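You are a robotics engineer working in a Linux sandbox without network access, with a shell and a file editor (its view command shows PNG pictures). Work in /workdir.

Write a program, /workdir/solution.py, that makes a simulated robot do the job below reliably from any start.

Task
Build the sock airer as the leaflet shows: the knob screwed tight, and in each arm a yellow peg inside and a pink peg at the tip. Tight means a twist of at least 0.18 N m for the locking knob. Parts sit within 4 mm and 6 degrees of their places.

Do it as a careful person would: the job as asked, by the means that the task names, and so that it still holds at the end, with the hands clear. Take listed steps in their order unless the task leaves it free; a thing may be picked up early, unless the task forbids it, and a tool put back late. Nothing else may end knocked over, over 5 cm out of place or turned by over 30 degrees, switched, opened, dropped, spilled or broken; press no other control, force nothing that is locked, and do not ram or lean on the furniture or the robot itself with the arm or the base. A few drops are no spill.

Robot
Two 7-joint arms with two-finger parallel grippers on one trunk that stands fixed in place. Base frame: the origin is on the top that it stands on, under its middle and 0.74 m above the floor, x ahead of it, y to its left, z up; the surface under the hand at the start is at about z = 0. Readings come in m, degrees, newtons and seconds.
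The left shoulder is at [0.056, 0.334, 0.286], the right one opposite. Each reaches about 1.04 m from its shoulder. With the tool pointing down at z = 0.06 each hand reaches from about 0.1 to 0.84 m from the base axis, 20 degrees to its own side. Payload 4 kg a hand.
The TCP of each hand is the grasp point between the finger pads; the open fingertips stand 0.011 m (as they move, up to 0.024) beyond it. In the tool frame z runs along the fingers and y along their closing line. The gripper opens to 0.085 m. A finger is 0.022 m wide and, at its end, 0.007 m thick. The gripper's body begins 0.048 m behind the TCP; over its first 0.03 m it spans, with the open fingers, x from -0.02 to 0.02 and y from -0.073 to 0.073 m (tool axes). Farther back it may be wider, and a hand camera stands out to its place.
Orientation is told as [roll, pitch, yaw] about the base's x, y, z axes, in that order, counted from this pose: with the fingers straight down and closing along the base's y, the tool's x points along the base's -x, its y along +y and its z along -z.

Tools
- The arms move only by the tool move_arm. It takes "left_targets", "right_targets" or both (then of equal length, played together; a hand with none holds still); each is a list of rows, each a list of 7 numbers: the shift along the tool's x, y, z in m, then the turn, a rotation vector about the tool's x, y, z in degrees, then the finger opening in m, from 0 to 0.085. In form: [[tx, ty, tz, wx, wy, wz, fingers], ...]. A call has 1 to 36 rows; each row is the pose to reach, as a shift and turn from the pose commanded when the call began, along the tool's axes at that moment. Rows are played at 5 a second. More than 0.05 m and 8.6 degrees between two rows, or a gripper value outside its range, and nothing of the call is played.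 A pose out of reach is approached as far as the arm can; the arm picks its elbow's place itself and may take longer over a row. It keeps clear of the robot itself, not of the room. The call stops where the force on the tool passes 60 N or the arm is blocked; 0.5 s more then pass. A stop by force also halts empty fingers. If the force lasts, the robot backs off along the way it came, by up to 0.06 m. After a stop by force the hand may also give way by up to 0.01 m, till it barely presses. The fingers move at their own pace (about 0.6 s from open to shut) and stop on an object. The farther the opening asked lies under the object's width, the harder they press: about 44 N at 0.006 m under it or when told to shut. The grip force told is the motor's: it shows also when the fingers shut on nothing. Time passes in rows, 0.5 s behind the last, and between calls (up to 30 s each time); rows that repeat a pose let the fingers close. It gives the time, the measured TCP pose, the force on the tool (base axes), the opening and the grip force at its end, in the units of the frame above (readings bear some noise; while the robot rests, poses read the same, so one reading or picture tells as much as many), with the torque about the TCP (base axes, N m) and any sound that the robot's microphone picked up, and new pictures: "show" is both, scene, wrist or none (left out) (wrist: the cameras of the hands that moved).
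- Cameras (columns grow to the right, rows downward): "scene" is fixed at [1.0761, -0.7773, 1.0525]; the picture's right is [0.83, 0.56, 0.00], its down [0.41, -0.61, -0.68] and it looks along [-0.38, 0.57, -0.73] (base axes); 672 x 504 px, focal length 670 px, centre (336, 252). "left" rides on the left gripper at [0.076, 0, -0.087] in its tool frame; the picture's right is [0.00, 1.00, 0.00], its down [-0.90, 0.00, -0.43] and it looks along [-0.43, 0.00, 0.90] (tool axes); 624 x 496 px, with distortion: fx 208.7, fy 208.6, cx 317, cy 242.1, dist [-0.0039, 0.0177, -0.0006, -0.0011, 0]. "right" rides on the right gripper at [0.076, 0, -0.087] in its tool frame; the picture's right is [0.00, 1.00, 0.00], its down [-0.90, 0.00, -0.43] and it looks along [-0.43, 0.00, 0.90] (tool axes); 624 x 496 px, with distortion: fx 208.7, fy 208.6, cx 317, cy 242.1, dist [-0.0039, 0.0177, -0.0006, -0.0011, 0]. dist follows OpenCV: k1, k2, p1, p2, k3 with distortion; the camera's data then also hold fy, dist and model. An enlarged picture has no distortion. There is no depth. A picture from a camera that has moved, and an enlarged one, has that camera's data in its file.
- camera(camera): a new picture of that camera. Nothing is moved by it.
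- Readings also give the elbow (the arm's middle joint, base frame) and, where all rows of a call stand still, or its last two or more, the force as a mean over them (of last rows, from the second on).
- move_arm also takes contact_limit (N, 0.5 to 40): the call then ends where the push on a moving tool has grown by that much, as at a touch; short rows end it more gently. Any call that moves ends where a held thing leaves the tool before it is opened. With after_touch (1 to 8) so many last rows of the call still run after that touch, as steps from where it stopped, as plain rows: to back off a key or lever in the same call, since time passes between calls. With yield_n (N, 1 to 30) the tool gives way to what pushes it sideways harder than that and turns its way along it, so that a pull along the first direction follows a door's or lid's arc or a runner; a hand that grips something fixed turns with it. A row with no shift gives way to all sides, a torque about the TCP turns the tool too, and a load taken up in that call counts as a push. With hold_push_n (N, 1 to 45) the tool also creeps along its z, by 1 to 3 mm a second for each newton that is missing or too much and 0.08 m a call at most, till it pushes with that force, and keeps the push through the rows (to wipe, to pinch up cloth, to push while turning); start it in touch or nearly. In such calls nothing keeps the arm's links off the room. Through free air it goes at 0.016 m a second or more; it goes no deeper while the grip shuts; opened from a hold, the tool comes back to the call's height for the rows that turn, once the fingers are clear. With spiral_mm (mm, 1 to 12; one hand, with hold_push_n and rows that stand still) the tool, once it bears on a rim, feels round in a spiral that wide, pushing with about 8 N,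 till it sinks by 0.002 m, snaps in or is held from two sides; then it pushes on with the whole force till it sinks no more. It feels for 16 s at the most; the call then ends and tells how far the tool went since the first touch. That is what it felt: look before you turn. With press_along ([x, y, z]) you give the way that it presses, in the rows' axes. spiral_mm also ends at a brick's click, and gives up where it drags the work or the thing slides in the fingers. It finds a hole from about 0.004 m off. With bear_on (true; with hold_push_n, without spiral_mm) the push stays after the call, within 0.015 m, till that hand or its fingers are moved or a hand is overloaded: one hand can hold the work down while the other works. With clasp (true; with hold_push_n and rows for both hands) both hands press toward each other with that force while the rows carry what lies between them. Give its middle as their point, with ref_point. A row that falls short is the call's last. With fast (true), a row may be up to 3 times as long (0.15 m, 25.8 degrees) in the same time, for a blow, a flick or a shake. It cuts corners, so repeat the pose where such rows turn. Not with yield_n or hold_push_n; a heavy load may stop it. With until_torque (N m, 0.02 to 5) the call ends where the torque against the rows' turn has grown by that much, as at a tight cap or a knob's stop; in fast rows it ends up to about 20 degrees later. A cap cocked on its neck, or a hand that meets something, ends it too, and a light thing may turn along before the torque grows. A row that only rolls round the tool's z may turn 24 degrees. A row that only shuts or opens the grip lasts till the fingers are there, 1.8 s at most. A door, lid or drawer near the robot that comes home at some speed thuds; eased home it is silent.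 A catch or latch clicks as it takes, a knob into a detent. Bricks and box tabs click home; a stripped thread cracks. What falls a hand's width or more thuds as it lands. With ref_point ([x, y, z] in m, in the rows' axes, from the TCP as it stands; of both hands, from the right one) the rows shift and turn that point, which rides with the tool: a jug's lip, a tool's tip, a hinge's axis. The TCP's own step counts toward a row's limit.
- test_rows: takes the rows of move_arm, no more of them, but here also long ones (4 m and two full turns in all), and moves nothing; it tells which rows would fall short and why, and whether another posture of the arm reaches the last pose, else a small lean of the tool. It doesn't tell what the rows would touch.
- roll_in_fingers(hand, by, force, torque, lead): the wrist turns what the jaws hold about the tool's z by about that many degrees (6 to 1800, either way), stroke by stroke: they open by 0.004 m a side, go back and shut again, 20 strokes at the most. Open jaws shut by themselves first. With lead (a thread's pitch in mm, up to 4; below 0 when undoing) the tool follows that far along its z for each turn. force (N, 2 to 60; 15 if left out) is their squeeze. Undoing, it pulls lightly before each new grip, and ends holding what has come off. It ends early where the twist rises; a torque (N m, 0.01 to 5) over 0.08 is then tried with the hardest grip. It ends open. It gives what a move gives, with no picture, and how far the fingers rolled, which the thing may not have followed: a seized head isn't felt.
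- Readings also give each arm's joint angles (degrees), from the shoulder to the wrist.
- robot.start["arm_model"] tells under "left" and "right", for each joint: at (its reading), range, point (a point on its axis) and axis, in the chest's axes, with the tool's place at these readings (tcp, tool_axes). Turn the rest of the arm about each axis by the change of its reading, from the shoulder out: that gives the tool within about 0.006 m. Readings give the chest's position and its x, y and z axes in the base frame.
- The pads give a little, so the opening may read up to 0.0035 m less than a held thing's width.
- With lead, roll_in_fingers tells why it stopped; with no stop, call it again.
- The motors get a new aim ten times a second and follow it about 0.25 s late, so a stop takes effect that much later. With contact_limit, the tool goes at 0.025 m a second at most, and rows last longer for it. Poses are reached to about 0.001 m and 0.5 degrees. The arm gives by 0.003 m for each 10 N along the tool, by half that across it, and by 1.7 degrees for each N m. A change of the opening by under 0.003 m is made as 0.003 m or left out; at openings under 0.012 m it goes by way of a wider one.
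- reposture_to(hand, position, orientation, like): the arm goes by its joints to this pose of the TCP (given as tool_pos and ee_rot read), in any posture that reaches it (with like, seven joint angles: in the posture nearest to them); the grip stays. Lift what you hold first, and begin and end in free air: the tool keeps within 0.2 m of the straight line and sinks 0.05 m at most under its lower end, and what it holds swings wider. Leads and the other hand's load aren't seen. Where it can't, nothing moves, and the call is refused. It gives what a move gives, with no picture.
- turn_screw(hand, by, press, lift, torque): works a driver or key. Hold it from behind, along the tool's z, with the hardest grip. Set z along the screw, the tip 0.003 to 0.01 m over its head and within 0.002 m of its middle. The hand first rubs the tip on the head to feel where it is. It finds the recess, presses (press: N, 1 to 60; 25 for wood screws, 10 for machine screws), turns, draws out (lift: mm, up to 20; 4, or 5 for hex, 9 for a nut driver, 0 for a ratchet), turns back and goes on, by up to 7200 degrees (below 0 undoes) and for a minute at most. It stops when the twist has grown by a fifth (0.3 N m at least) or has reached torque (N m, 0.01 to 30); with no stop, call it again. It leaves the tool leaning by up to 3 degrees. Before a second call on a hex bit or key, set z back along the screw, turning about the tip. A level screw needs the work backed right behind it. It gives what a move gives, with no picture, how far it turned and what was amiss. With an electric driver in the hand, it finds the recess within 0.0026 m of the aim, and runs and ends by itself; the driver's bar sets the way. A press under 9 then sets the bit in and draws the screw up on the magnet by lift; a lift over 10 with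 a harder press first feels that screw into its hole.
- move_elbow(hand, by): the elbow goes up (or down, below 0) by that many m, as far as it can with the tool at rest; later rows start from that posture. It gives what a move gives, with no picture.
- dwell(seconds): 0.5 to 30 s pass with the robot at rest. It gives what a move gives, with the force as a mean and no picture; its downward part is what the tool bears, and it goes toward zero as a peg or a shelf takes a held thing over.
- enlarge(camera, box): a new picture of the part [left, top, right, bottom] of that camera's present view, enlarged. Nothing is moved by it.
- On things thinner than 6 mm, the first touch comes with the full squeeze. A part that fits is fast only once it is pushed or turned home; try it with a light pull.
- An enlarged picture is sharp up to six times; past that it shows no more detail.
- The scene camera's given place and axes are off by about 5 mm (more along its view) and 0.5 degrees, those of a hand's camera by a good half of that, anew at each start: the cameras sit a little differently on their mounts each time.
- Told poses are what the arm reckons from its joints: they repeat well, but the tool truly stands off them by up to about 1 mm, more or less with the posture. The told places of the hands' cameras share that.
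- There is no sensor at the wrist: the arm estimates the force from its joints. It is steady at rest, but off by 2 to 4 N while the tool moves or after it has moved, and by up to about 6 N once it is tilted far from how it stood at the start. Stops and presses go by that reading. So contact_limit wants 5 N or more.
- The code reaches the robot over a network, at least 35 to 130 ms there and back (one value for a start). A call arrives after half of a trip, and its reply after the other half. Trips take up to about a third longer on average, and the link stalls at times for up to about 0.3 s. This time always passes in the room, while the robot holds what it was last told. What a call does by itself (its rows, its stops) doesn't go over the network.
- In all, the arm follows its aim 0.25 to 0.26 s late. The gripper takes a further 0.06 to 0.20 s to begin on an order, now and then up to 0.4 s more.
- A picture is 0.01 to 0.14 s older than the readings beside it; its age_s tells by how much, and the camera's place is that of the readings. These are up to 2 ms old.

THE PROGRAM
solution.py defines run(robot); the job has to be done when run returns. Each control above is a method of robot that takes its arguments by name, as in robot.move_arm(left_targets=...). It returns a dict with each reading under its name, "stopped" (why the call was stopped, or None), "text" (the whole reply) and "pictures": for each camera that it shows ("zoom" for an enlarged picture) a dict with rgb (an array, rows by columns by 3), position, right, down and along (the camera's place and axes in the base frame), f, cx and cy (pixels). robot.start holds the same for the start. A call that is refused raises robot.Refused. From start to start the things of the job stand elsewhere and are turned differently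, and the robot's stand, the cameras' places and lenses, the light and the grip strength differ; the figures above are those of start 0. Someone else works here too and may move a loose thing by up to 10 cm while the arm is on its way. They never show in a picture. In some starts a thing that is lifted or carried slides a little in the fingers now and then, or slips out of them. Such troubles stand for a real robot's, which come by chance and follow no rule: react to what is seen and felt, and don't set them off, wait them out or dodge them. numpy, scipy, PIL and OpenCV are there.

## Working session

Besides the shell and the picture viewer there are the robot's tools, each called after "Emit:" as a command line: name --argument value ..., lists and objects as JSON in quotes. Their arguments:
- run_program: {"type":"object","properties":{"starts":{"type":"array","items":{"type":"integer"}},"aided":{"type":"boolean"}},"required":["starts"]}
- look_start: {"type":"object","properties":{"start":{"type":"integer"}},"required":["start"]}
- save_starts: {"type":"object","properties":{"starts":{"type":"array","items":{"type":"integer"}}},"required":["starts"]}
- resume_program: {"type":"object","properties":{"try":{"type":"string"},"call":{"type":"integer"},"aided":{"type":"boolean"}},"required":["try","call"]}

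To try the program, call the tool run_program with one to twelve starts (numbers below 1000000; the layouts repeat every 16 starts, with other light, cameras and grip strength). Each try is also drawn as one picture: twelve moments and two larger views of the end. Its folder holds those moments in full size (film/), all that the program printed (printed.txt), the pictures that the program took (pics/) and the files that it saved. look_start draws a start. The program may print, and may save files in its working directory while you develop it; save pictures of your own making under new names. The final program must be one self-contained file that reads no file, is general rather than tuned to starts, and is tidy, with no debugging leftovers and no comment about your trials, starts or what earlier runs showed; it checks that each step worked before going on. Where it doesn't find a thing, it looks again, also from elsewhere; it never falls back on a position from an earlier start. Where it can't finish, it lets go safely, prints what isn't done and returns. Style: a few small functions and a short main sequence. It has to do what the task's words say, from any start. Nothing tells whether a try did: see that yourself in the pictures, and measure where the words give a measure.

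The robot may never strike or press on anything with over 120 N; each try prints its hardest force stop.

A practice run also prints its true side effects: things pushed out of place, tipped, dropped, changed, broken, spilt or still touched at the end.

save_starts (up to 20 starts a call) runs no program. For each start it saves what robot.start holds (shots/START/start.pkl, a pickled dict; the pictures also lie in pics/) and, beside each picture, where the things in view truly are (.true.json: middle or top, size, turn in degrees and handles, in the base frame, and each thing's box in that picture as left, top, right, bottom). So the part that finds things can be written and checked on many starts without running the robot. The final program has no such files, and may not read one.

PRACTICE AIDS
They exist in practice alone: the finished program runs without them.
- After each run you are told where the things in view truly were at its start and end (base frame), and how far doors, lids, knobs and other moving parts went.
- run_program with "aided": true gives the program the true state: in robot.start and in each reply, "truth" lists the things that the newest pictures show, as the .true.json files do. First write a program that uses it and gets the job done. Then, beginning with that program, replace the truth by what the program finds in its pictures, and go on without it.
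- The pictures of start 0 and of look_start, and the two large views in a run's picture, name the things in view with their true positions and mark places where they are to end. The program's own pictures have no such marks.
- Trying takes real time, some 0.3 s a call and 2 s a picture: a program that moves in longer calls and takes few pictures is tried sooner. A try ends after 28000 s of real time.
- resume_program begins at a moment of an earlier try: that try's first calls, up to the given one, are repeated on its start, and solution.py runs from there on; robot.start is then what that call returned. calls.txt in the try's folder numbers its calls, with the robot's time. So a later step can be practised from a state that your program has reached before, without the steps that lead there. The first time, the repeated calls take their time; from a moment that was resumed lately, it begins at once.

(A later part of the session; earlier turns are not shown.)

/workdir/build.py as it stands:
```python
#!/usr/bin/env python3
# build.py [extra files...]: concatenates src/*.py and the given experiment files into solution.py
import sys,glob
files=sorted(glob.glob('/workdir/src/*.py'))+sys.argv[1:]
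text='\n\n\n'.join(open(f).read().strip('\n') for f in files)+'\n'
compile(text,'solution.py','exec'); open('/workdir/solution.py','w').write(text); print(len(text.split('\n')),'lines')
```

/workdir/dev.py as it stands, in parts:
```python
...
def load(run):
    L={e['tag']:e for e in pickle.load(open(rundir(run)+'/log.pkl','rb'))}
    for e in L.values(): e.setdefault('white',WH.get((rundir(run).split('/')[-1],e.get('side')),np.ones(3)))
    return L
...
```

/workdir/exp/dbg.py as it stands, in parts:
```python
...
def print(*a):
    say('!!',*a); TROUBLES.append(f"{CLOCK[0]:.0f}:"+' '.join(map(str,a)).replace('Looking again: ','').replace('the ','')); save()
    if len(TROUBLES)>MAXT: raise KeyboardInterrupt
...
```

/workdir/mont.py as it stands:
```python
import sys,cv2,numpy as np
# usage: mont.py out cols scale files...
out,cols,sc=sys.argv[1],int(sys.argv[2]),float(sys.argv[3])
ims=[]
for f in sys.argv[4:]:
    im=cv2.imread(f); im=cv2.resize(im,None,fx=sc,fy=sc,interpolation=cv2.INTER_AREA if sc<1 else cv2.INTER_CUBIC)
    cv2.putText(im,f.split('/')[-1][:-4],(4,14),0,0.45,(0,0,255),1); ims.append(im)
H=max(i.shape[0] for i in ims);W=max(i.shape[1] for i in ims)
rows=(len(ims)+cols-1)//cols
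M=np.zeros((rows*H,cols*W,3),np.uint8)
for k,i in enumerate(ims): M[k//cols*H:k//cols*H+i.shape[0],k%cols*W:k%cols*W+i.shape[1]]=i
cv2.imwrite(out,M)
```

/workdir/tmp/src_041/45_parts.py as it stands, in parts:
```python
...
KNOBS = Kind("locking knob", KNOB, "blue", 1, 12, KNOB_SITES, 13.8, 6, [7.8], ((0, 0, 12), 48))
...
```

View /workdir/tmp/a.png

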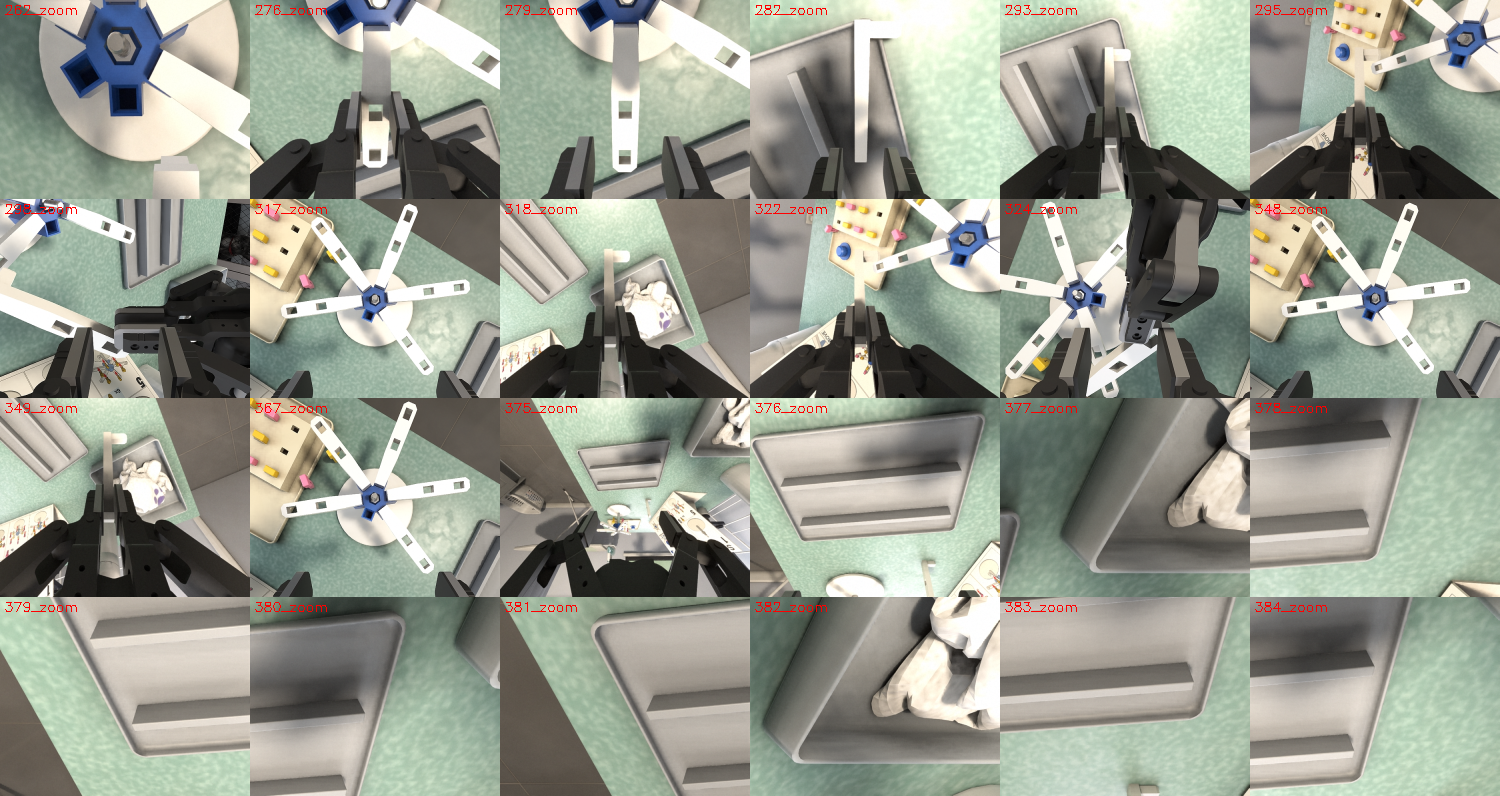

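```bash
cd /workdir && cat > tmp/t52.py <<'E'
import glob,json,sys,numpy as np
d='runs/043_start176'
calls=[l.split() for l in open(d+'/calls.txt')]
en=[c for c in calls if c[-1]=='enlarge']
z=sorted(glob.glob(d+'/pics/*_zoom.json'),key=lambda f:int(f.split('/')[-1].split('_')[0]))
print(len(en),len(z), json.load(open(z[0])))
P={int(c[0]):f for c,f in zip(en,z)}
for a,b in ((745,768),(800,819),(1255,1282),(1318,1334)):
    print()
    for c in calls[a:b]:
        s=''
        if int(c[0]) in P:
            j=json.load(open(P[int(c[0])])); p=np.array(j['position']); al=np.array(j['along']); s=f"{P[int(c[0])].split('/')[-1]} eye {p.round(3)} along {al.round(2)} f {j['f']:.0f}"
        print(*c,s)
E
python3 tmp/t52.py | cut -c1-200; ls runs/043_start176/pics | sed 's/.*_//' | sort | uniq -c
```

```text
4011 4011 {'position': [0.5563, 0.3318, 0.4452], 'right': [0.0061, -1.0, 0.0033], 'down': [-0.9017, -0.0041, 0.4324], 'along': [-0.4324, -0.0055, -0.9017], 'f': 214.4, 'cx': 314.8, 'cy': 242.4, 'age_s

746 1444.3 s enlarge 808_zoom.json eye [ 0.477 -0.453  0.355] along [ 0.05  0.08 -1.  ] f 1019
747 1446.7 s enlarge 809_zoom.json eye [ 0.477 -0.453  0.355] along [ 0.05  0.08 -1.  ] f 1065
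748 1449.0 s enlarge 810_zoom.json eye [ 0.477 -0.453  0.355] along [ 0.05  0.08 -1.  ] f 1025
749 1451.8 s enlarge 811_zoom.json eye [ 0.477 -0.453  0.355] along [ 0.05  0.08 -1.  ] f 989
750 1454.6 s enlarge 812_zoom.json eye [ 0.477 -0.453  0.355] along [ 0.05  0.08 -1.  ] f 1013
751 1457.2 s enlarge 813_zoom.json eye [ 0.477 -0.453  0.355] along [ 0.05  0.08 -1.  ] f 1051
752 1459.9 s enlarge 814_zoom.json eye [ 0.477 -0.453  0.355] along [ 0.05  0.08 -1.  ] f 1025
753 1462.7 s enlarge 815_zoom.json eye [ 0.477 -0.453  0.355] along [ 0.05  0.08 -1.  ] f 1012
754 1468.2 s move_arm 
755 1469.5 s reposture_to 
756 1472.5 s move_arm 
757 1472.6 s enlarge 819_zoom.json eye [0.653 0.547 0.355] along [-0.05  0.09 -0.99] f 214
758 1472.8 s enlarge 820_zoom.json eye [0.653 0.547 0.355] along [-0.05  0.09 -0.99] f 1068
759 1475.5 s enlarge 821_zoom.json eye [0.653 0.547 0.355] along [-0.05  0.09 -0.99] f 1101
760 1477.8 s enlarge 822_zoom.json eye [0.653 0.547 0.355] along [-0.05  0.09 -0.99] f 1052
761 1480.4 s enlarge 823_zoom.json eye [0.653 0.547 0.355] along [-0.05  0.09 -0.99] f 1058
762 1483.0 s enlarge 824_zoom.json eye [0.653 0.547 0.355] along [-0.05  0.09 -0.99] f 1113
763 1488.0 s move_arm 
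764 1491.4 s move_arm 
765 1494.7 s move_arm 
766 1494.8 s enlarge 829_zoom.json eye [0.556 0.33  0.445] along [-0.43  0.   -0.9 ] f 214
767 1497.6 s move_arm 
768 1497.6 s enlarge 831_zoom.json eye [0.468 0.047 0.445] along [-0.36  0.24 -0.9 ] f 214

801 1548.7 s enlarge 864_zoom.json eye [0.593 0.284 0.371] along [-0.37 -0.22 -0.9 ] f 1248
802 1549.0 s enlarge 865_zoom.json eye [0.593 0.284 0.371] along [-0.37 -0.22 -0.9 ] f 1252
803 1549.2 s enlarge 866_zoom.json eye [0.593 0.284 0.371] along [-0.37 -0.22 -0.9 ] f 1252
804 1549.5 s enlarge 867_zoom.json eye [0.593 0.284 0.371] along [-0.37 -0.22 -0.9 ] f 1248
805 1550.8 s enlarge 868_zoom.json eye [0.593 0.284 0.371] along [-0.37 -0.22 -0.9 ] f 1248
806 1551.0 s enlarge 869_zoom.json eye [0.593 0.284 0.371] along [-0.37 -0.22 -0.9 ] f 1252
807 1551.2 s enlarge 870_zoom.json eye [0.593 0.284 0.371] along [-0.37 -0.22 -0.9 ] f 1251
808 1551.5 s enlarge 871_zoom.json eye [0.593 0.284 0.371] along [-0.37 -0.22 -0.9 ] f 1249
809 1552.6 s enlarge 872_zoom.json eye [0.593 0.284 0.371] along [-0.37 -0.22 -0.9 ] f 1254
810 1552.9 s enlarge 873_zoom.json eye [0.593 0.284 0.371] along [-0.37 -0.22 -0.9 ] f 1246
811 1557.8 s move_arm 
812 1557.8 s enlarge 875_zoom.json eye [0.61  0.71  0.354] along [-0.09 -0.05 -0.99] f 214
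813 1558.1 s enlarge 876_zoom.json eye [0.61  0.71  0.354] along [-0.09 -0.05 -0.99] f 1020
814 1564.5 s move_arm 
815 1568.6 s move_arm 
816 1571.8 s move_arm 
817 1571.9 s enlarge 880_zoom.json eye [0.556 0.33  0.446] along [-0.43  0.   -0.9 ] f 214
818 1574.7 s move_arm 
819 1574.7 s enlarge 883_zoom.json eye [0.467 0.047 0.447] along [-0.36  0.24 -0.9 ] f 214

1256 2626.9 s enlarge 1329_zoom.json eye [ 0.476 -0.454  0.355] along [ 0.04  0.09 -1.  ] f 1026
1257 2630.5 s enlarge 1330_zoom.json eye [ 0.476 -0.454  0.355] along [ 0.04  0.09 -1.  ] f 1027
1258 2633.9 s enlarge 1331_zoom.json eye [ 0.476 -0.454  0.355] along [ 0.04  0.09 -1.  ] f 1008
1259 2639.9 s move_arm 
1260 2641.3 s reposture_to 
1261 2644.3 s move_arm 
1262 2644.3 s enlarge 1335_zoom.json eye [0.653 0.547 0.355] along [-0.05  0.08 -1.  ] f 214
1263 2644.6 s enlarge 1336_zoom.json eye [0.653 0.547 0.355] along [-0.05  0.08 -1.  ] f 1078
1264 2648.2 s enlarge 1337_zoom.json eye [0.653 0.547 0.354] along [-0.05  0.08 -1.  ] f 1068
1265 2651.5 s enlarge 1338_zoom.json eye [0.653 0.547 0.354] along [-0.05  0.08 -1.  ] f 1057
1266 2655.2 s enlarge 1339_zoom.json eye [0.653 0.547 0.354] along [-0.05  0.08 -1.  ] f 1102
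1267 2658.3 s enlarge 1341_zoom.json eye [0.653 0.547 0.354] along [-0.05  0.08 -1.  ] f 1054
1268 2661.8 s enlarge 1342_zoom.json eye [0.653 0.547 0.354] along [-0.05  0.08 -1.  ] f 1079
1269 2665.2 s enlarge 1343_zoom.json eye [0.653 0.547 0.354] along [-0.05  0.08 -1.  ] f 1066
1270 2668.3 s enlarge 1344_zoom.json eye [0.653 0.547 0.354] along [-0.05  0.08 -1.  ] f 1056
1271 2671.6 s enlarge 1345_zoom.json eye [0.653 0.547 0.354] along [-0.05  0.08 -1.  ] f 1113
1272 2677.4 s move_arm 
1273 2678.2 s move_arm 
1274 2679.0 s move_arm 
1275 2679.7 s move_arm 
1276 2680.5 s move_arm 
1277 2681.5 s move_arm 
1278 2682.4 s move_arm 
1279 2686.1 s move_arm 
1280 2686.1 s enlarge 1354_zoom.json eye [0.556 0.331 0.446] along [-0.43 -0.   -0.9 ] f 214
1281 2689.0 s move_arm 
1282 2689.0 s enlarge 1356_zoom.json eye [0.469 0.046 0.445] along [-0.36  0.24 -0.9 ] f 214

1319 2753.2 s enlarge 1393_zoom.json eye [0.592 0.283 0.37 ] along [-0.38 -0.21 -0.9 ] f 1249
1320 2753.5 s enlarge 1394_zoom.json eye [0.592 0.283 0.37 ] along [-0.38 -0.21 -0.9 ] f 1251
1321 2753.8 s enlarge 1395_zoom.json eye [0.592 0.283 0.37 ] along [-0.38 -0.21 -0.9 ] f 1251
1322 2754.0 s enlarge 1396_zoom.json eye [0.592 0.283 0.37 ] along [-0.38 -0.21 -0.9 ] f 1249
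1323 2755.5 s enlarge 1397_zoom.json eye [0.592 0.283 0.37 ] along [-0.38 -0.21 -0.9 ] f 1254
1324 2755.8 s enlarge 1398_zoom.json eye [0.592 0.283 0.37 ] along [-0.38 -0.21 -0.9 ] f 1250
1325 2761.1 s move_arm 
1326 2761.2 s enlarge 1400_zoom.json eye [0.612 0.712 0.353] along [-0.09 -0.05 -0.99] f 214
1327 2761.4 s enlarge 1401_zoom.json eye [0.612 0.712 0.354] along [-0.09 -0.05 -0.99] f 1025
1328 2764.6 s enlarge 1402_zoom.json eye [0.612 0.712 0.353] along [-0.09 -0.05 -0.99] f 1020
1329 2772.3 s move_arm 
1330 2776.4 s move_arm 
1331 2780.6 s move_arm 
1332 2780.7 s enlarge 1406_zoom.json eye [0.557 0.332 0.444] along [-0.43 -0.   -0.9 ] f 214
1333 2782.9 s move_arm 
1334 2782.9 s enlarge 1408_zoom.json eye [0.466 0.045 0.445] along [-0.35  0.25 -0.9 ] f 214
      1 left.json
      1 left.png
      1 right.json
      1 right.png
      1 scene.json
      1 scene.png
   4011 zoom.json
   4011 zoom.png
```

```bash
cd /workdir && cat src/15_models.py; sed -n 95,195p src/10_geometry.py
```

```text
# ---------------------------------------------------------------- the things

COLLAR_TOP, STUD_TOP, HUB_HEIGHT, BAR_HEIGHT, SOCKET_RADIUS = 104.6, 154.4, 26.0, 10.0, 22.75
INNER_HOLE, OUTER_HOLE = 49.9, 91.8
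SLOTS = [(x, y) for x in (-5, 40, 85) for y in (-66, -22, 22, 66)]
HOLDER_TOP = 38.0

STAND_PIECES = [lathe((78, 0), (79.4, 0.8), (80, 2.4), (80, 8.4), (79.4, 9.8), (78, 10.4), (9, 16.4), sides=48),
                lathe((9, 12), (9, 102)), lathe((15, 100.6), (15, COLLAR_TOP)),
                lathe((7.5, 104.4), (7.5, 127.8), (5.5, 130.4), sides=6), lathe((4, 129), (4, 152.4), (3, STUD_TOP))]
STAND, HEXAGON, STUD = Solid(STAND_PIECES), Solid(STAND_PIECES[3:4], step=1), Solid(STAND_PIECES[4:], step=1)
HUB = Solid([lathe((15.25, 0), (15.25, HUB_HEIGHT), sides=6)] + sixfold(box(12, 30.75, -8, 8, 0, HUB_HEIGHT)),
            [lathe((7.8, HUB_HEIGHT), sides=6), lathe((7.8, 0), sides=6)[::-1]]
            + sixfold(rect(SOCKET_RADIUS - 6.5, SOCKET_RADIUS + 6.5, 6.5, HUB_HEIGHT)))
ARM = Solid([[[x, side * y, z] for x, y in ((-6, 7), (36, 9.5), (101.8, 9.5), (106.8, 5))
              for side in (-1, 1) for z in (0, BAR_HEIGHT)],
             loft((-5, 5, 5, 1), (-5, 5, 5, -18), (-3.55, 3.55, 3.55, -21))],
            [rect(x - 7.1, x + 7.1, 4.6, z)[::way] for x in (INNER_HOLE, OUTER_HOLE)
             for z, way in ((BAR_HEIGHT, 1), (0, -1))])
OTHER_FACE = pose(Z * BAR_HEIGHT * MM, turn(X, 180))
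KNOB = Solid([lathe((27, 0), (27, 4), sides=48), lathe((16.5, 1), (16.5, 22), (12, 26), sides=32)])
PEG = Solid([rounded(box(-10.5, 10.5, -6, 6, 0, 15), 2),
             loft((-6.5, 6.5, 4, 1), (-6.5, 6.5, 4, -24), (-3.55, 3.55, 2.75, -33))], step=1.5)
PEG_TRAY = Solid(tray(137.5, 112.5) + [box(-26, 106, -90, 90, 30, HOLDER_TOP)]
                 + [box(-26, 106, y - 2, y + 2, 3, 31) for y in (-88, 88)],
                 [rect(x - 4.6, x + 4.6, 7.1, HOLDER_TOP) + [0, y, 0] for x, y in SLOTS], step=6)
ARM_TRAY = Solid(tray(147.5, 97.5) + [box(-130, 130, y - 4, y + 4, 3, 28) for y in (-30, 50)], step=6)
LEAFLET = Solid([loft((-195, 2, 210, 0), (-160, -150, 210, 265))], step=10)
COLUMN = Solid([lathe((52, -40), (52, 326), sides=10)], step=20)
UPPER_ARM = Solid([lathe((66, -40), (66, 200), sides=10), lathe((66, 150), (92, 250), (92, 461), sides=10)], step=20)
FOREARM = Solid([lathe((60, -40), (60, 354), sides=10)], step=20)


def fingertip(opening):
    """How far the fingertips stand beyond the TCP, in mm, at an opening in mm."""
    return 24 - 57.15 + np.sqrt(57.15 ** 2 - (opening / 2 - 5.85) ** 2)


@lru_cache(maxsize=None)
def gripper(opening):
    """The hand in its tool frame at an opening in whole mm: fingers, palm, cameras and wrist."""
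    tip, y = fingertip(opening), opening / 2
    finger = [box(-11, 11, y, y + 6.5, tip - 37.5, tip),
              np.vstack([box(-7.5, 7.5, y + 6, y + 11, tip - 38, tip - 6), box(-7.5, 7.5, y + 6, y + 13.5, tip - 38, tip - 11)]),
              np.vstack([box(-14, 14, y, y + 16, tip - 38, tip - 36), box(-14, 14, y, y + 31, tip - 52, tip - 46)]),
              np.vstack([box(-14, 14, y + 18, y + 31, tip - 52, tip - 48), box(-14, 14, 45, 68, -95, -70)]),
              np.vstack([box(-18, 18, y, y + 14, tip - 48, tip - 44), box(-20, 20, 6, 20, -88, -70)])]
    body = [loft((-18, 18, 18, -49), (-20, 20, 42, -80), (-20, 20, 42, -100)),
            lathe((34, -98), (40, -108), (40, -290), sides=10), box(-53, -28, -15, 15, -120, -83),
            box(36, 82, -46, 46, -160, -136), loft((72, 97, 13, -104), (36, 75, 13, -128), (84, 88, 13, -92))]
    return Solid(finger + [piece * [1, -1, 1] for piece in finger] + body, step=5)


class Body:
    """A thing in the room: its solid, its pose and, where it has a telling one, its colour."""

    def __init__(self, solid, T, colour=None):
        self.solid, self.T, self.colour = solid, T, colour

    @property
    def middle(self):
        return apply(self.T, self.solid.middle)

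    @property
    def bottom(self):
        return apply(self.T, self.solid.corners)[:, 2].min()

    def at(self, T):
        return Body(self.solid, T, self.colour)


def separation(body, others, limit):
    """The least distance from a body to the others, up to a limit."""
    least, local = limit, inverse(body.T)
    for other in others:
        D = local @ other.T
        outside = np.maximum(np.abs(apply(D, other.solid.middle) - body.solid.middle) - body.solid.half, 0)
        if np.linalg.norm(outside) < other.solid.radius + limit:
            least = body.solid.nearest(apply(D, other.solid.skin), least)
            least = other.solid.nearest(apply(inverse(D), body.solid.skin), least)
    return least


def clearance(body, others, limit):
    """The least distance from a body to the others and to the table, up to a limit."""
    return separation(body, others, min(limit, body.bottom))
        planes = [np.unique(hull.equations.round(6), axis=0) for hull in self.hulls]
        self.planes = np.vstack(planes)
        self.first_plane = np.cumsum([0] + [len(p) for p in planes[:-1]])
        self.corners = np.vstack([hull.points[hull.vertices] for hull in self.hulls])
        self.middle, self.half = (self.corners.min(axis=0) + self.corners.max(axis=0)) / 2, np.ptp(self.corners, axis=0) / 2
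        self.radius = np.linalg.norm(self.corners - self.middle, axis=1).max()

    def distance(self, points):
        """Signed distance of points from the solid; outside it is a lower bound."""
        height = points @ self.planes[:, :3].T + self.planes[:, 3]
        return np.maximum.reduceat(height, self.first_plane, axis=1).min(axis=1)

    def nearest(self, points, limit):
        """The least distance of the points from the solid, up to a limit."""
        points = points[np.all(np.abs(points - self.middle) < self.half + max(limit, 0), axis=1)]
        return min(limit, self.distance(points).min()) if len(points) else limit

    def hides(self, points, eye, margin=0.0):
        """Whether the solid, grown by a margin, lies between each point and the eye, not counting the eye's own housing."""
        height = points @ self.planes[:, :3].T + self.planes[:, 3] - margin
        slope = (eye - points) @ self.planes[:, :3].T
        slope[np.abs(slope) < 1e-12] = 1e-12
        crossing = -height / slope
        enter = np.maximum.reduceat(np.where(slope < 0, crossing, 0.0), self.first_plane, axis=1)
        leave = np.minimum.reduceat(np.where(slope > 0, crossing, 1.0), self.first_plane, axis=1)
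        housing = 1 - 0.025 / np.linalg.norm(eye - points, axis=1, keepdims=True)
        return np.any(np.minimum(leave, housing) > np.maximum(enter, 0.0), axis=1)

    def _sample(self, lines):
        rows = []
        for a, b, n1, n2 in lines:
            count = int(np.ceil(np.linalg.norm(b - a) / self.step))
            rows += [np.r_[a + (b - a) * (k + 0.5) / count, (b - a) / count, n1, n2] for k in range(count)]
        return np.array(rows).reshape(-1, 4, 3)

    @cached_property
    def edges(self):
        """Points along the outer edges, each with its stretch of edge and the two faces' normals."""
        lines = []
        for hull in self.hulls:
            normals = hull.equations[:, :3]
            for i, k in np.ndindex(hull.neighbors.shape):
                j = hull.neighbors[i, k]
                if i < j and normals[i] @ normals[j] < 0.99999:
                    lines.append((*hull.points[np.delete(hull.simplices[i], k)], normals[i], normals[j]))
        rows = self._sample(lines)
        points, _, n1, n2 = rows.transpose(1, 0, 2)
        free = np.minimum(self.distance(points + MM * (0.2 * n1 - 0.05 * n2)),
                          self.distance(points + MM * (0.2 * n2 - 0.05 * n1))) > 0
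        sharp = np.sum(n1 * n2, axis=1)[free] < np.cos(np.radians(35))
        rims = self._sample((a, b, *[unit(np.cross(rim[1] - rim[0], rim[2] - rim[1]))] * 2)
                            for rim in self.rims for a, b in zip(rim, np.roll(rim, -1, axis=0)))
        return Edges(*np.vstack([rows[free], rims]).transpose(1, 0, 2), np.r_[sharp, np.ones(len(rims), bool)])

    @cached_property
    def skin(self):
        """Corners and edge points, thinned out: they stand for the solid in tests for room."""
        points = np.vstack([self.corners, self.edges.points])
        return points[np.sort(np.unique(np.round(points / self.step), axis=0, return_index=True)[1])]


def rect(x0, x1, half_y, z):
    return np.array([[x0, -half_y, z], [x1, -half_y, z], [x1, half_y, z], [x0, half_y, z]], float)


def box(x0, x1, y0, y1, z0, z1):
    return np.array([[x, y, z] for x in (x0, x1) for y in (y0, y1) for z in (z0, z1)], float)


def loft(*sections):
    """Corners of a stack of rectangles (x0, x1, half_y, z)."""
    return np.vstack([rect(*section) for section in sections])


def lathe(*profile, sides=24):
    """Corners of a stack of regular polygons (radius, z); a hexagon's radius goes to its flats."""
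    angle = (np.arange(sides) + 0.5) * 2 * np.pi / sides
    scale = 1 / np.cos(np.pi / 6) if sides == 6 else 1.0
    return np.vstack([np.c_[scale * r * np.cos(angle), scale * r * np.sin(angle), np.full(sides, z)]
                      for r, z in profile])


def rounded(corners, radius):
    """Corners of a box with rounded edges."""
    octant = [[np.cos(a) * np.cos(e), np.sin(a) * np.cos(e), np.sin(e)]
              for e in np.radians([0, 30, 60]) for a in np.radians([0, 30, 60, 90])] + [Z]
    outward = np.sign(corners - corners.mean(axis=0))
    return np.vstack([c + radius * s * (np.array(octant) - 1) for c, s in zip(corners, outward)])


def sixfold(corners):
    return [corners @ turn(Z, 60 * k).T for k in range(6)]


def tray(half_x, half_y):
    """Floor and four walls."""
    return [box(-half_x + 3, half_x - 3, -half_y + 3, half_y - 3, 0, 4)] + [
        piece * flip for flip in (1, [-1, -1, 1])
        for piece in (box(half_x - 5, half_x, -half_y, half_y, 3, 14), box(-half_x, half_x, half_y - 5, half_y, 3, 14))]
```

```bash
cd /workdir && P=runs/043_start176/pics; python3 mont.py tmp/a.png 4 0.6 $P/819_zoom.png $P/820_zoom.png $P/824_zoom.png $P/829_zoom.png $P/875_zoom.png $P/876_zoom.png $P/1400_zoom.png $P/1402_zoom.png; python3 mont.py tmp/b.png 3 0.8 $P/282_zoom.png $P/293_zoom.png $P/295_zoom.png $P/298_zoom.png $P/322_zoom.png $P/324_zoom.png
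```

```text
(no output)
```

View /workdir/tmp/a.png

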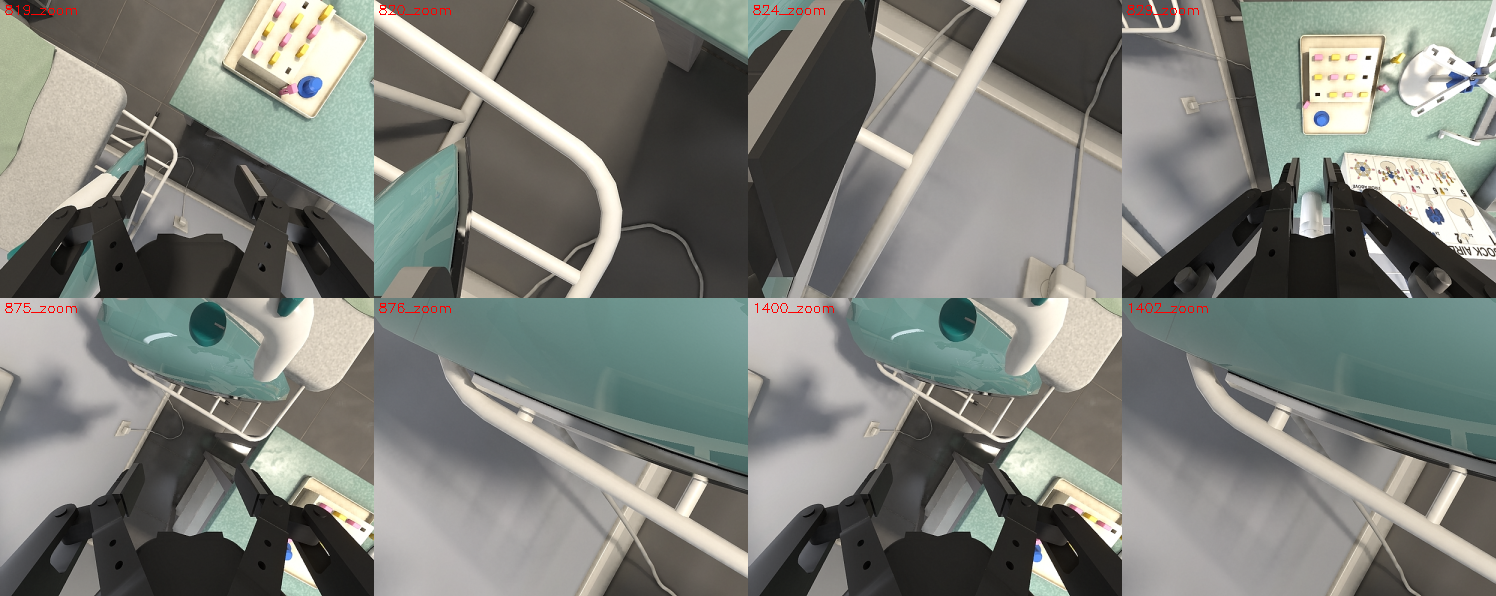

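View /workdir/tmp/b.png

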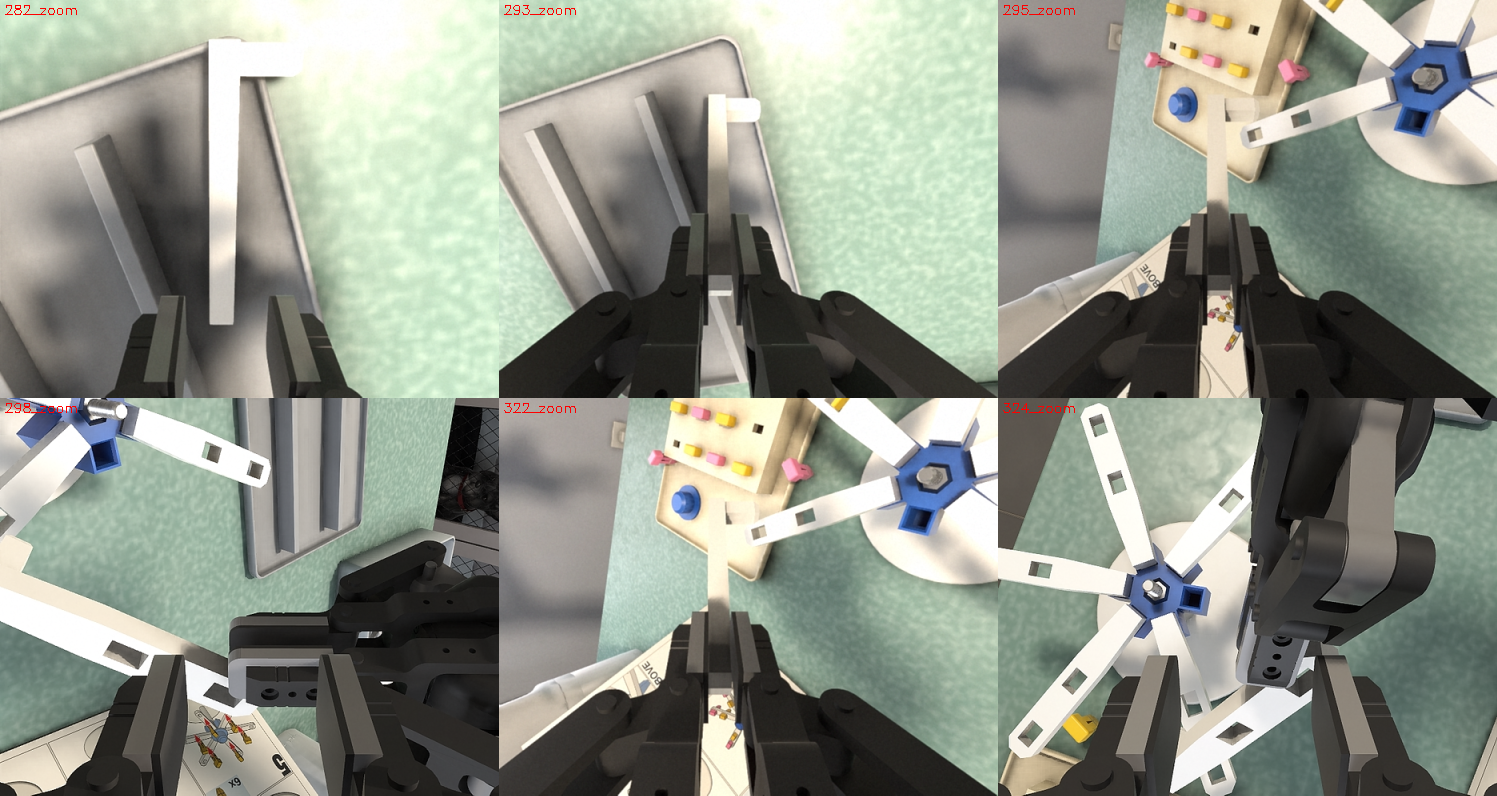

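```bash
cd /workdir && cat > exp/arms_only.py <<'E'
MAXT=3
_mount_all=mount_all
def mount_all(room,kind,problems):
    if kind is KNOBS: raise KeyboardInterrupt
    return _mount_all(room,kind,problems)
E
python3 build.py exp/dbg.py exp/arms_only.py; grep -n "plan pickup\|plan handover" runs/037_start160/trace.txt | sed -n 1,22p | cut -c1-220
```

```text
2329 lines
57:  99.9/ 144   plan pickup {'cost': 0.177, 'part': array([447., 195.,   4.]), 'hand': 'left', 'grasp': ((0, 0, -1), 62), 'opening': 76, 'onward': True} 0.2s
61: 114.0/ 149   plan pickup {'cost': 0.112, 'part': array([446., 195.,   4.]), 'hand': 'left', 'grasp': ((0, 0, -1), 62), 'opening': 76, 'onward': True} 0.0s
103: 148.1/ 194   plan pickup {'cost': 1.591, 'part': array([ 596., -387.,   29.]), 'hand': 'right', 'grasp': ((1, 15, 1), 19), 'opening': 33, 'onward': True} 0.5s
109: 161.3/ 204   plan pickup {'cost': 1.244, 'part': array([ 596., -387.,   29.]), 'hand': 'right', 'grasp': ((1, 15, 1), 19), 'opening': 33, 'onward': True} 0.1s
151: 193.7/ 254   plan pickup {'cost': 0.989, 'part': array([ 459., -405.,   29.]), 'hand': 'right', 'grasp': ((1, 15, 1), 19), 'opening': 33, 'onward': True} 0.1s
155: 198.0/ 258   plan pickup {'cost': 0.813, 'part': array([ 458., -404.,   29.]), 'hand': 'right', 'grasp': ((1, 15, 1), 19), 'opening': 33, 'onward': True} 0.1s
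198: 230.9/ 306   plan pickup {'cost': 0.094, 'part': array([ 413., -409.,   29.]), 'hand': 'right', 'grasp': ((1, 0, 1), 19), 'opening': 33, 'onward': True} 0.1s
202: 235.1/ 310   plan pickup {'cost': 0.039, 'part': array([ 413., -408.,   29.]), 'hand': 'right', 'grasp': ((1, 0, 1), 19), 'opening': 33, 'onward': True} 0.0s
244: 267.5/ 356   plan pickup {'cost': 0.309, 'part': array([ 549., -395.,   29.]), 'hand': 'right', 'grasp': ((1, 0, -1), 19), 'opening': 33, 'onward': True} 0.3s
248: 271.3/ 360   plan pickup {'cost': 0.926, 'part': array([ 550., -395.,   28.]), 'hand': 'right', 'grasp': ((1, 0, -1), 19), 'opening': 33, 'onward': True} 0.2s
310: 312.8/ 419   plan pickup {'cost': 0.557, 'part': array([ 497., -421.,   29.]), 'hand': 'right', 'grasp': ((1, 0, -1), 19), 'opening': 33, 'onward': True} 0.1s
314: 316.7/ 423   plan pickup {'cost': 0.565, 'part': array([ 496., -422.,   29.]), 'hand': 'right', 'grasp': ((1, 0, -1), 19), 'opening': 33, 'onward': True} 0.1s
356: 349.1/ 473   plan handover {'cost': 1.6, 'grasp': ((3, 0, 1), 19), 'opening': 39, 'release': 24} 0.3s
357: 349.1/ 474   plan handover {'cost': 1.6, 'grasp': ((3, 0, -1), 19), 'opening': 39, 'release': 24} 0.9s
358: 349.1/ 475   plan handover {'cost': 1.47, 'grasp': ((1, 15, -1), 19), 'opening': 33, 'release': 24} 0.7s
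359: 349.1/ 475   plan pickup {'cost': 7.085, 'part': array([ 671., -419.,   21.]), 'hand': 'right', 'grasp': ((6, 0, -1), 10), 'opening': 19, 'onward': True} 3.3s
363: 356.3/ 483   plan handover {'cost': 1.6, 'grasp': ((3, 0, 1), 19), 'opening': 39, 'release': 24} 0.1s
364: 356.3/ 483   plan handover {'cost': 1.47, 'grasp': ((1, 15, -1), 19), 'opening': 33, 'release': 24} 0.3s
365: 356.3/ 483   plan pickup {'cost': 7.877, 'part': array([ 671., -420.,   22.]), 'hand': 'right', 'grasp': ((6, 0, -1), 10), 'opening': 24, 'onward': True} 1.8s
376: 367.8/ 495   plan handover {'cost': 1.47, 'grasp': ((1, 15, -1), 19), 'opening': 39, 'release': 24} 0.6s
440: 421.3/ 566   plan pickup {'cost': 0.58, 'part': array([446., 295.,   5.]), 'hand': 'left', 'grasp': ((0, 0, 1), 33), 'opening': 47, 'onward': True} 0.8s
445: 431.2/ 575   plan pickup {'cost': 1.463, 'part': array([446., 295.,   4.]), 'hand': 'left', 'grasp': ((4, 0, -1), 33), 'opening': 47, 'onward': True} 0.1s
```

Emit:
run_program --starts '[176,160]' --aided true

```text
start 176: the program ran to its end; ended at 796 s after 533 calls; force stops 0; side effects: none; picture: runs/045_start176/film.png
truly, at the start (base frame, m): airer stand middle [0.565, -0.019, 0.077], turned -172.0 degrees; airer hub middle [0.445, 0.195, 0.017], turned 90.0 degrees; airer arm middle [0.621, -0.416, 0.017], turned 169.0 degrees; yellow sock peg middle [0.613, 0.097, 0.024], turned 153.0 degrees; pink sock peg middle [0.615, 0.223, 0.029], turned 90.0 degrees; airer arm middle [0.591, -0.337, 0.023], turned 96.0 degrees; yellow sock peg middle [0.615, 0.267, 0.029], turned 90.0 degrees; pink sock peg middle [0.615, 0.311, 0.029], turned 90.0 degrees; airer arm middle [0.545, -0.345, 0.023], turned 96.0 degrees; yellow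 sock peg middle [0.57, 0.223, 0.029], turned 90.0 degrees; pink sock peg middle [0.541, 0.118, 0.024], turned -131.0 degrees; airer arm middle [0.5, -0.371, 0.023], turned 87.0 degrees; yellow sock peg middle [0.57, 0.311, 0.029], turned 90.0 degrees; pink sock peg middle [0.57, 0.267, 0.029], turned 90.0 degrees; airer arm middle [0.454, -0.354, 0.023], turned 96.0 degrees; yellow sock peg middle [0.525, 0.179, 0.029], turned 90.0 degrees
truly, at the end (base frame, m): airer stand middle [0.565, -0.019, 0.077], turned -172.0 degrees; airer hub middle [0.566, -0.019, 0.118], turned 7.0 degrees; airer arm middle [0.537, -0.087, 0.123], turned -113.0 degrees; yellow sock peg middle [0.613, 0.097, 0.024], turned 153.0 degrees; pink sock peg middle [0.615, 0.223, 0.029], turned 90.0 degrees; airer arm middle [0.61, -0.078, 0.123], turned -53.0 degrees; yellow sock peg middle [0.615, 0.267, 0.029], turned 90.0 degrees; pink sock peg middle [0.615, 0.311, 0.029], turned 90.0 degrees; airer arm middle [0.521, 0.039, 0.123], turned 127.0 degrees; yellow sock peg middle [0.57, 0.223, 0.029], turned 90.0 degrees; pink sock peg middle [0.541, 0.118, 0.024], turned -131.0 degrees; airer arm middle [0.501, -0.025, 0.071], turned -168.0 degrees; yellow sock peg middle [0.57, 0.311, 0.029], turned 90.0 degrees; pink sock peg middle [0.57, 0.267, 0.029], turned 90.0 degrees; airer arm middle [0.638, -0.01, 0.123], turned 7.0 degrees; yellow sock peg middle [0.525, 0.179, 0.029], turned 90.0 degrees
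321:arm is not seen in its seat. | 362:arm is not seen in its seat. | 660:arm is not where it was. | 796:arm is not seen in its seat. real 1239s

start 160: the program ran to its end; ended at 427 s after 309 calls; force stops 0; side effects: none; picture: runs/045_start160/film.png
truly, at the start (base frame, m): airer stand middle [0.565, -0.019, 0.077], turned -172.0 degrees; airer hub middle [0.445, 0.195, 0.017], turned 90.0 degrees; airer arm middle [0.621, -0.416, 0.017], turned 169.0 degrees; yellow sock peg middle [0.613, 0.097, 0.024], turned 153.0 degrees; pink sock peg middle [0.615, 0.223, 0.029], turned 90.0 degrees; airer arm middle [0.591, -0.337, 0.023], turned 96.0 degrees; yellow sock peg middle [0.615, 0.267, 0.029], turned 90.0 degrees; pink sock peg middle [0.615, 0.311, 0.029], turned 90.0 degrees; airer arm middle [0.545, -0.345, 0.023], turned 96.0 degrees; yellow sock peg middle [0.57, 0.223, 0.029], turned 90.0 degrees; pink sock peg middle [0.541, 0.118, 0.024], turned -131.0 degrees; airer arm middle [0.5, -0.371, 0.023], turned 87.0 degrees; yellow sock peg middle [0.57, 0.311, 0.029], turned 90.0 degrees; pink sock peg middle [0.57, 0.267, 0.029], turned 90.0 degrees; airer arm middle [0.454, -0.354, 0.023], turned 96.0 degrees; yellow sock peg middle [0.525, 0.179, 0.029], turned 90.0 degrees
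truly, at the end (base frame, m): airer stand middle [0.565, -0.019, 0.077], turned -172.0 degrees; airer hub middle [0.566, -0.019, 0.118], turned 8.0 degrees; airer arm middle [0.493, -0.03, 0.123], turned -172.0 degrees; yellow sock peg middle [0.613, 0.097, 0.024], turned 153.0 degrees; pink sock peg middle [0.615, 0.223, 0.029], turned 90.0 degrees; airer arm middle [0.638, -0.009, 0.123], turned 8.0 degrees; yellow sock peg middle [0.615, 0.267, 0.029], turned 90.0 degrees; pink sock peg middle [0.615, 0.311, 0.029], turned 90.0 degrees; airer arm middle [0.521, 0.039, 0.123], turned 128.0 degrees; yellow sock peg middle [0.57, 0.223, 0.029], turned 90.0 degrees; pink sock peg middle [0.541, 0.118, 0.024], turned -131.0 degrees; airer arm middle [0.538, -0.087, 0.123], turned -112.0 degrees; yellow sock peg middle [0.57, 0.311, 0.029], turned 90.0 degrees; pink sock peg middle [0.57, 0.267, 0.029], turned 90.0 degrees; airer arm middle [0.593, 0.049, 0.123], turned 68.0 degrees; yellow sock peg middle [0.525, 0.179, 0.029], turned 90.0 degrees
 real 630s
```

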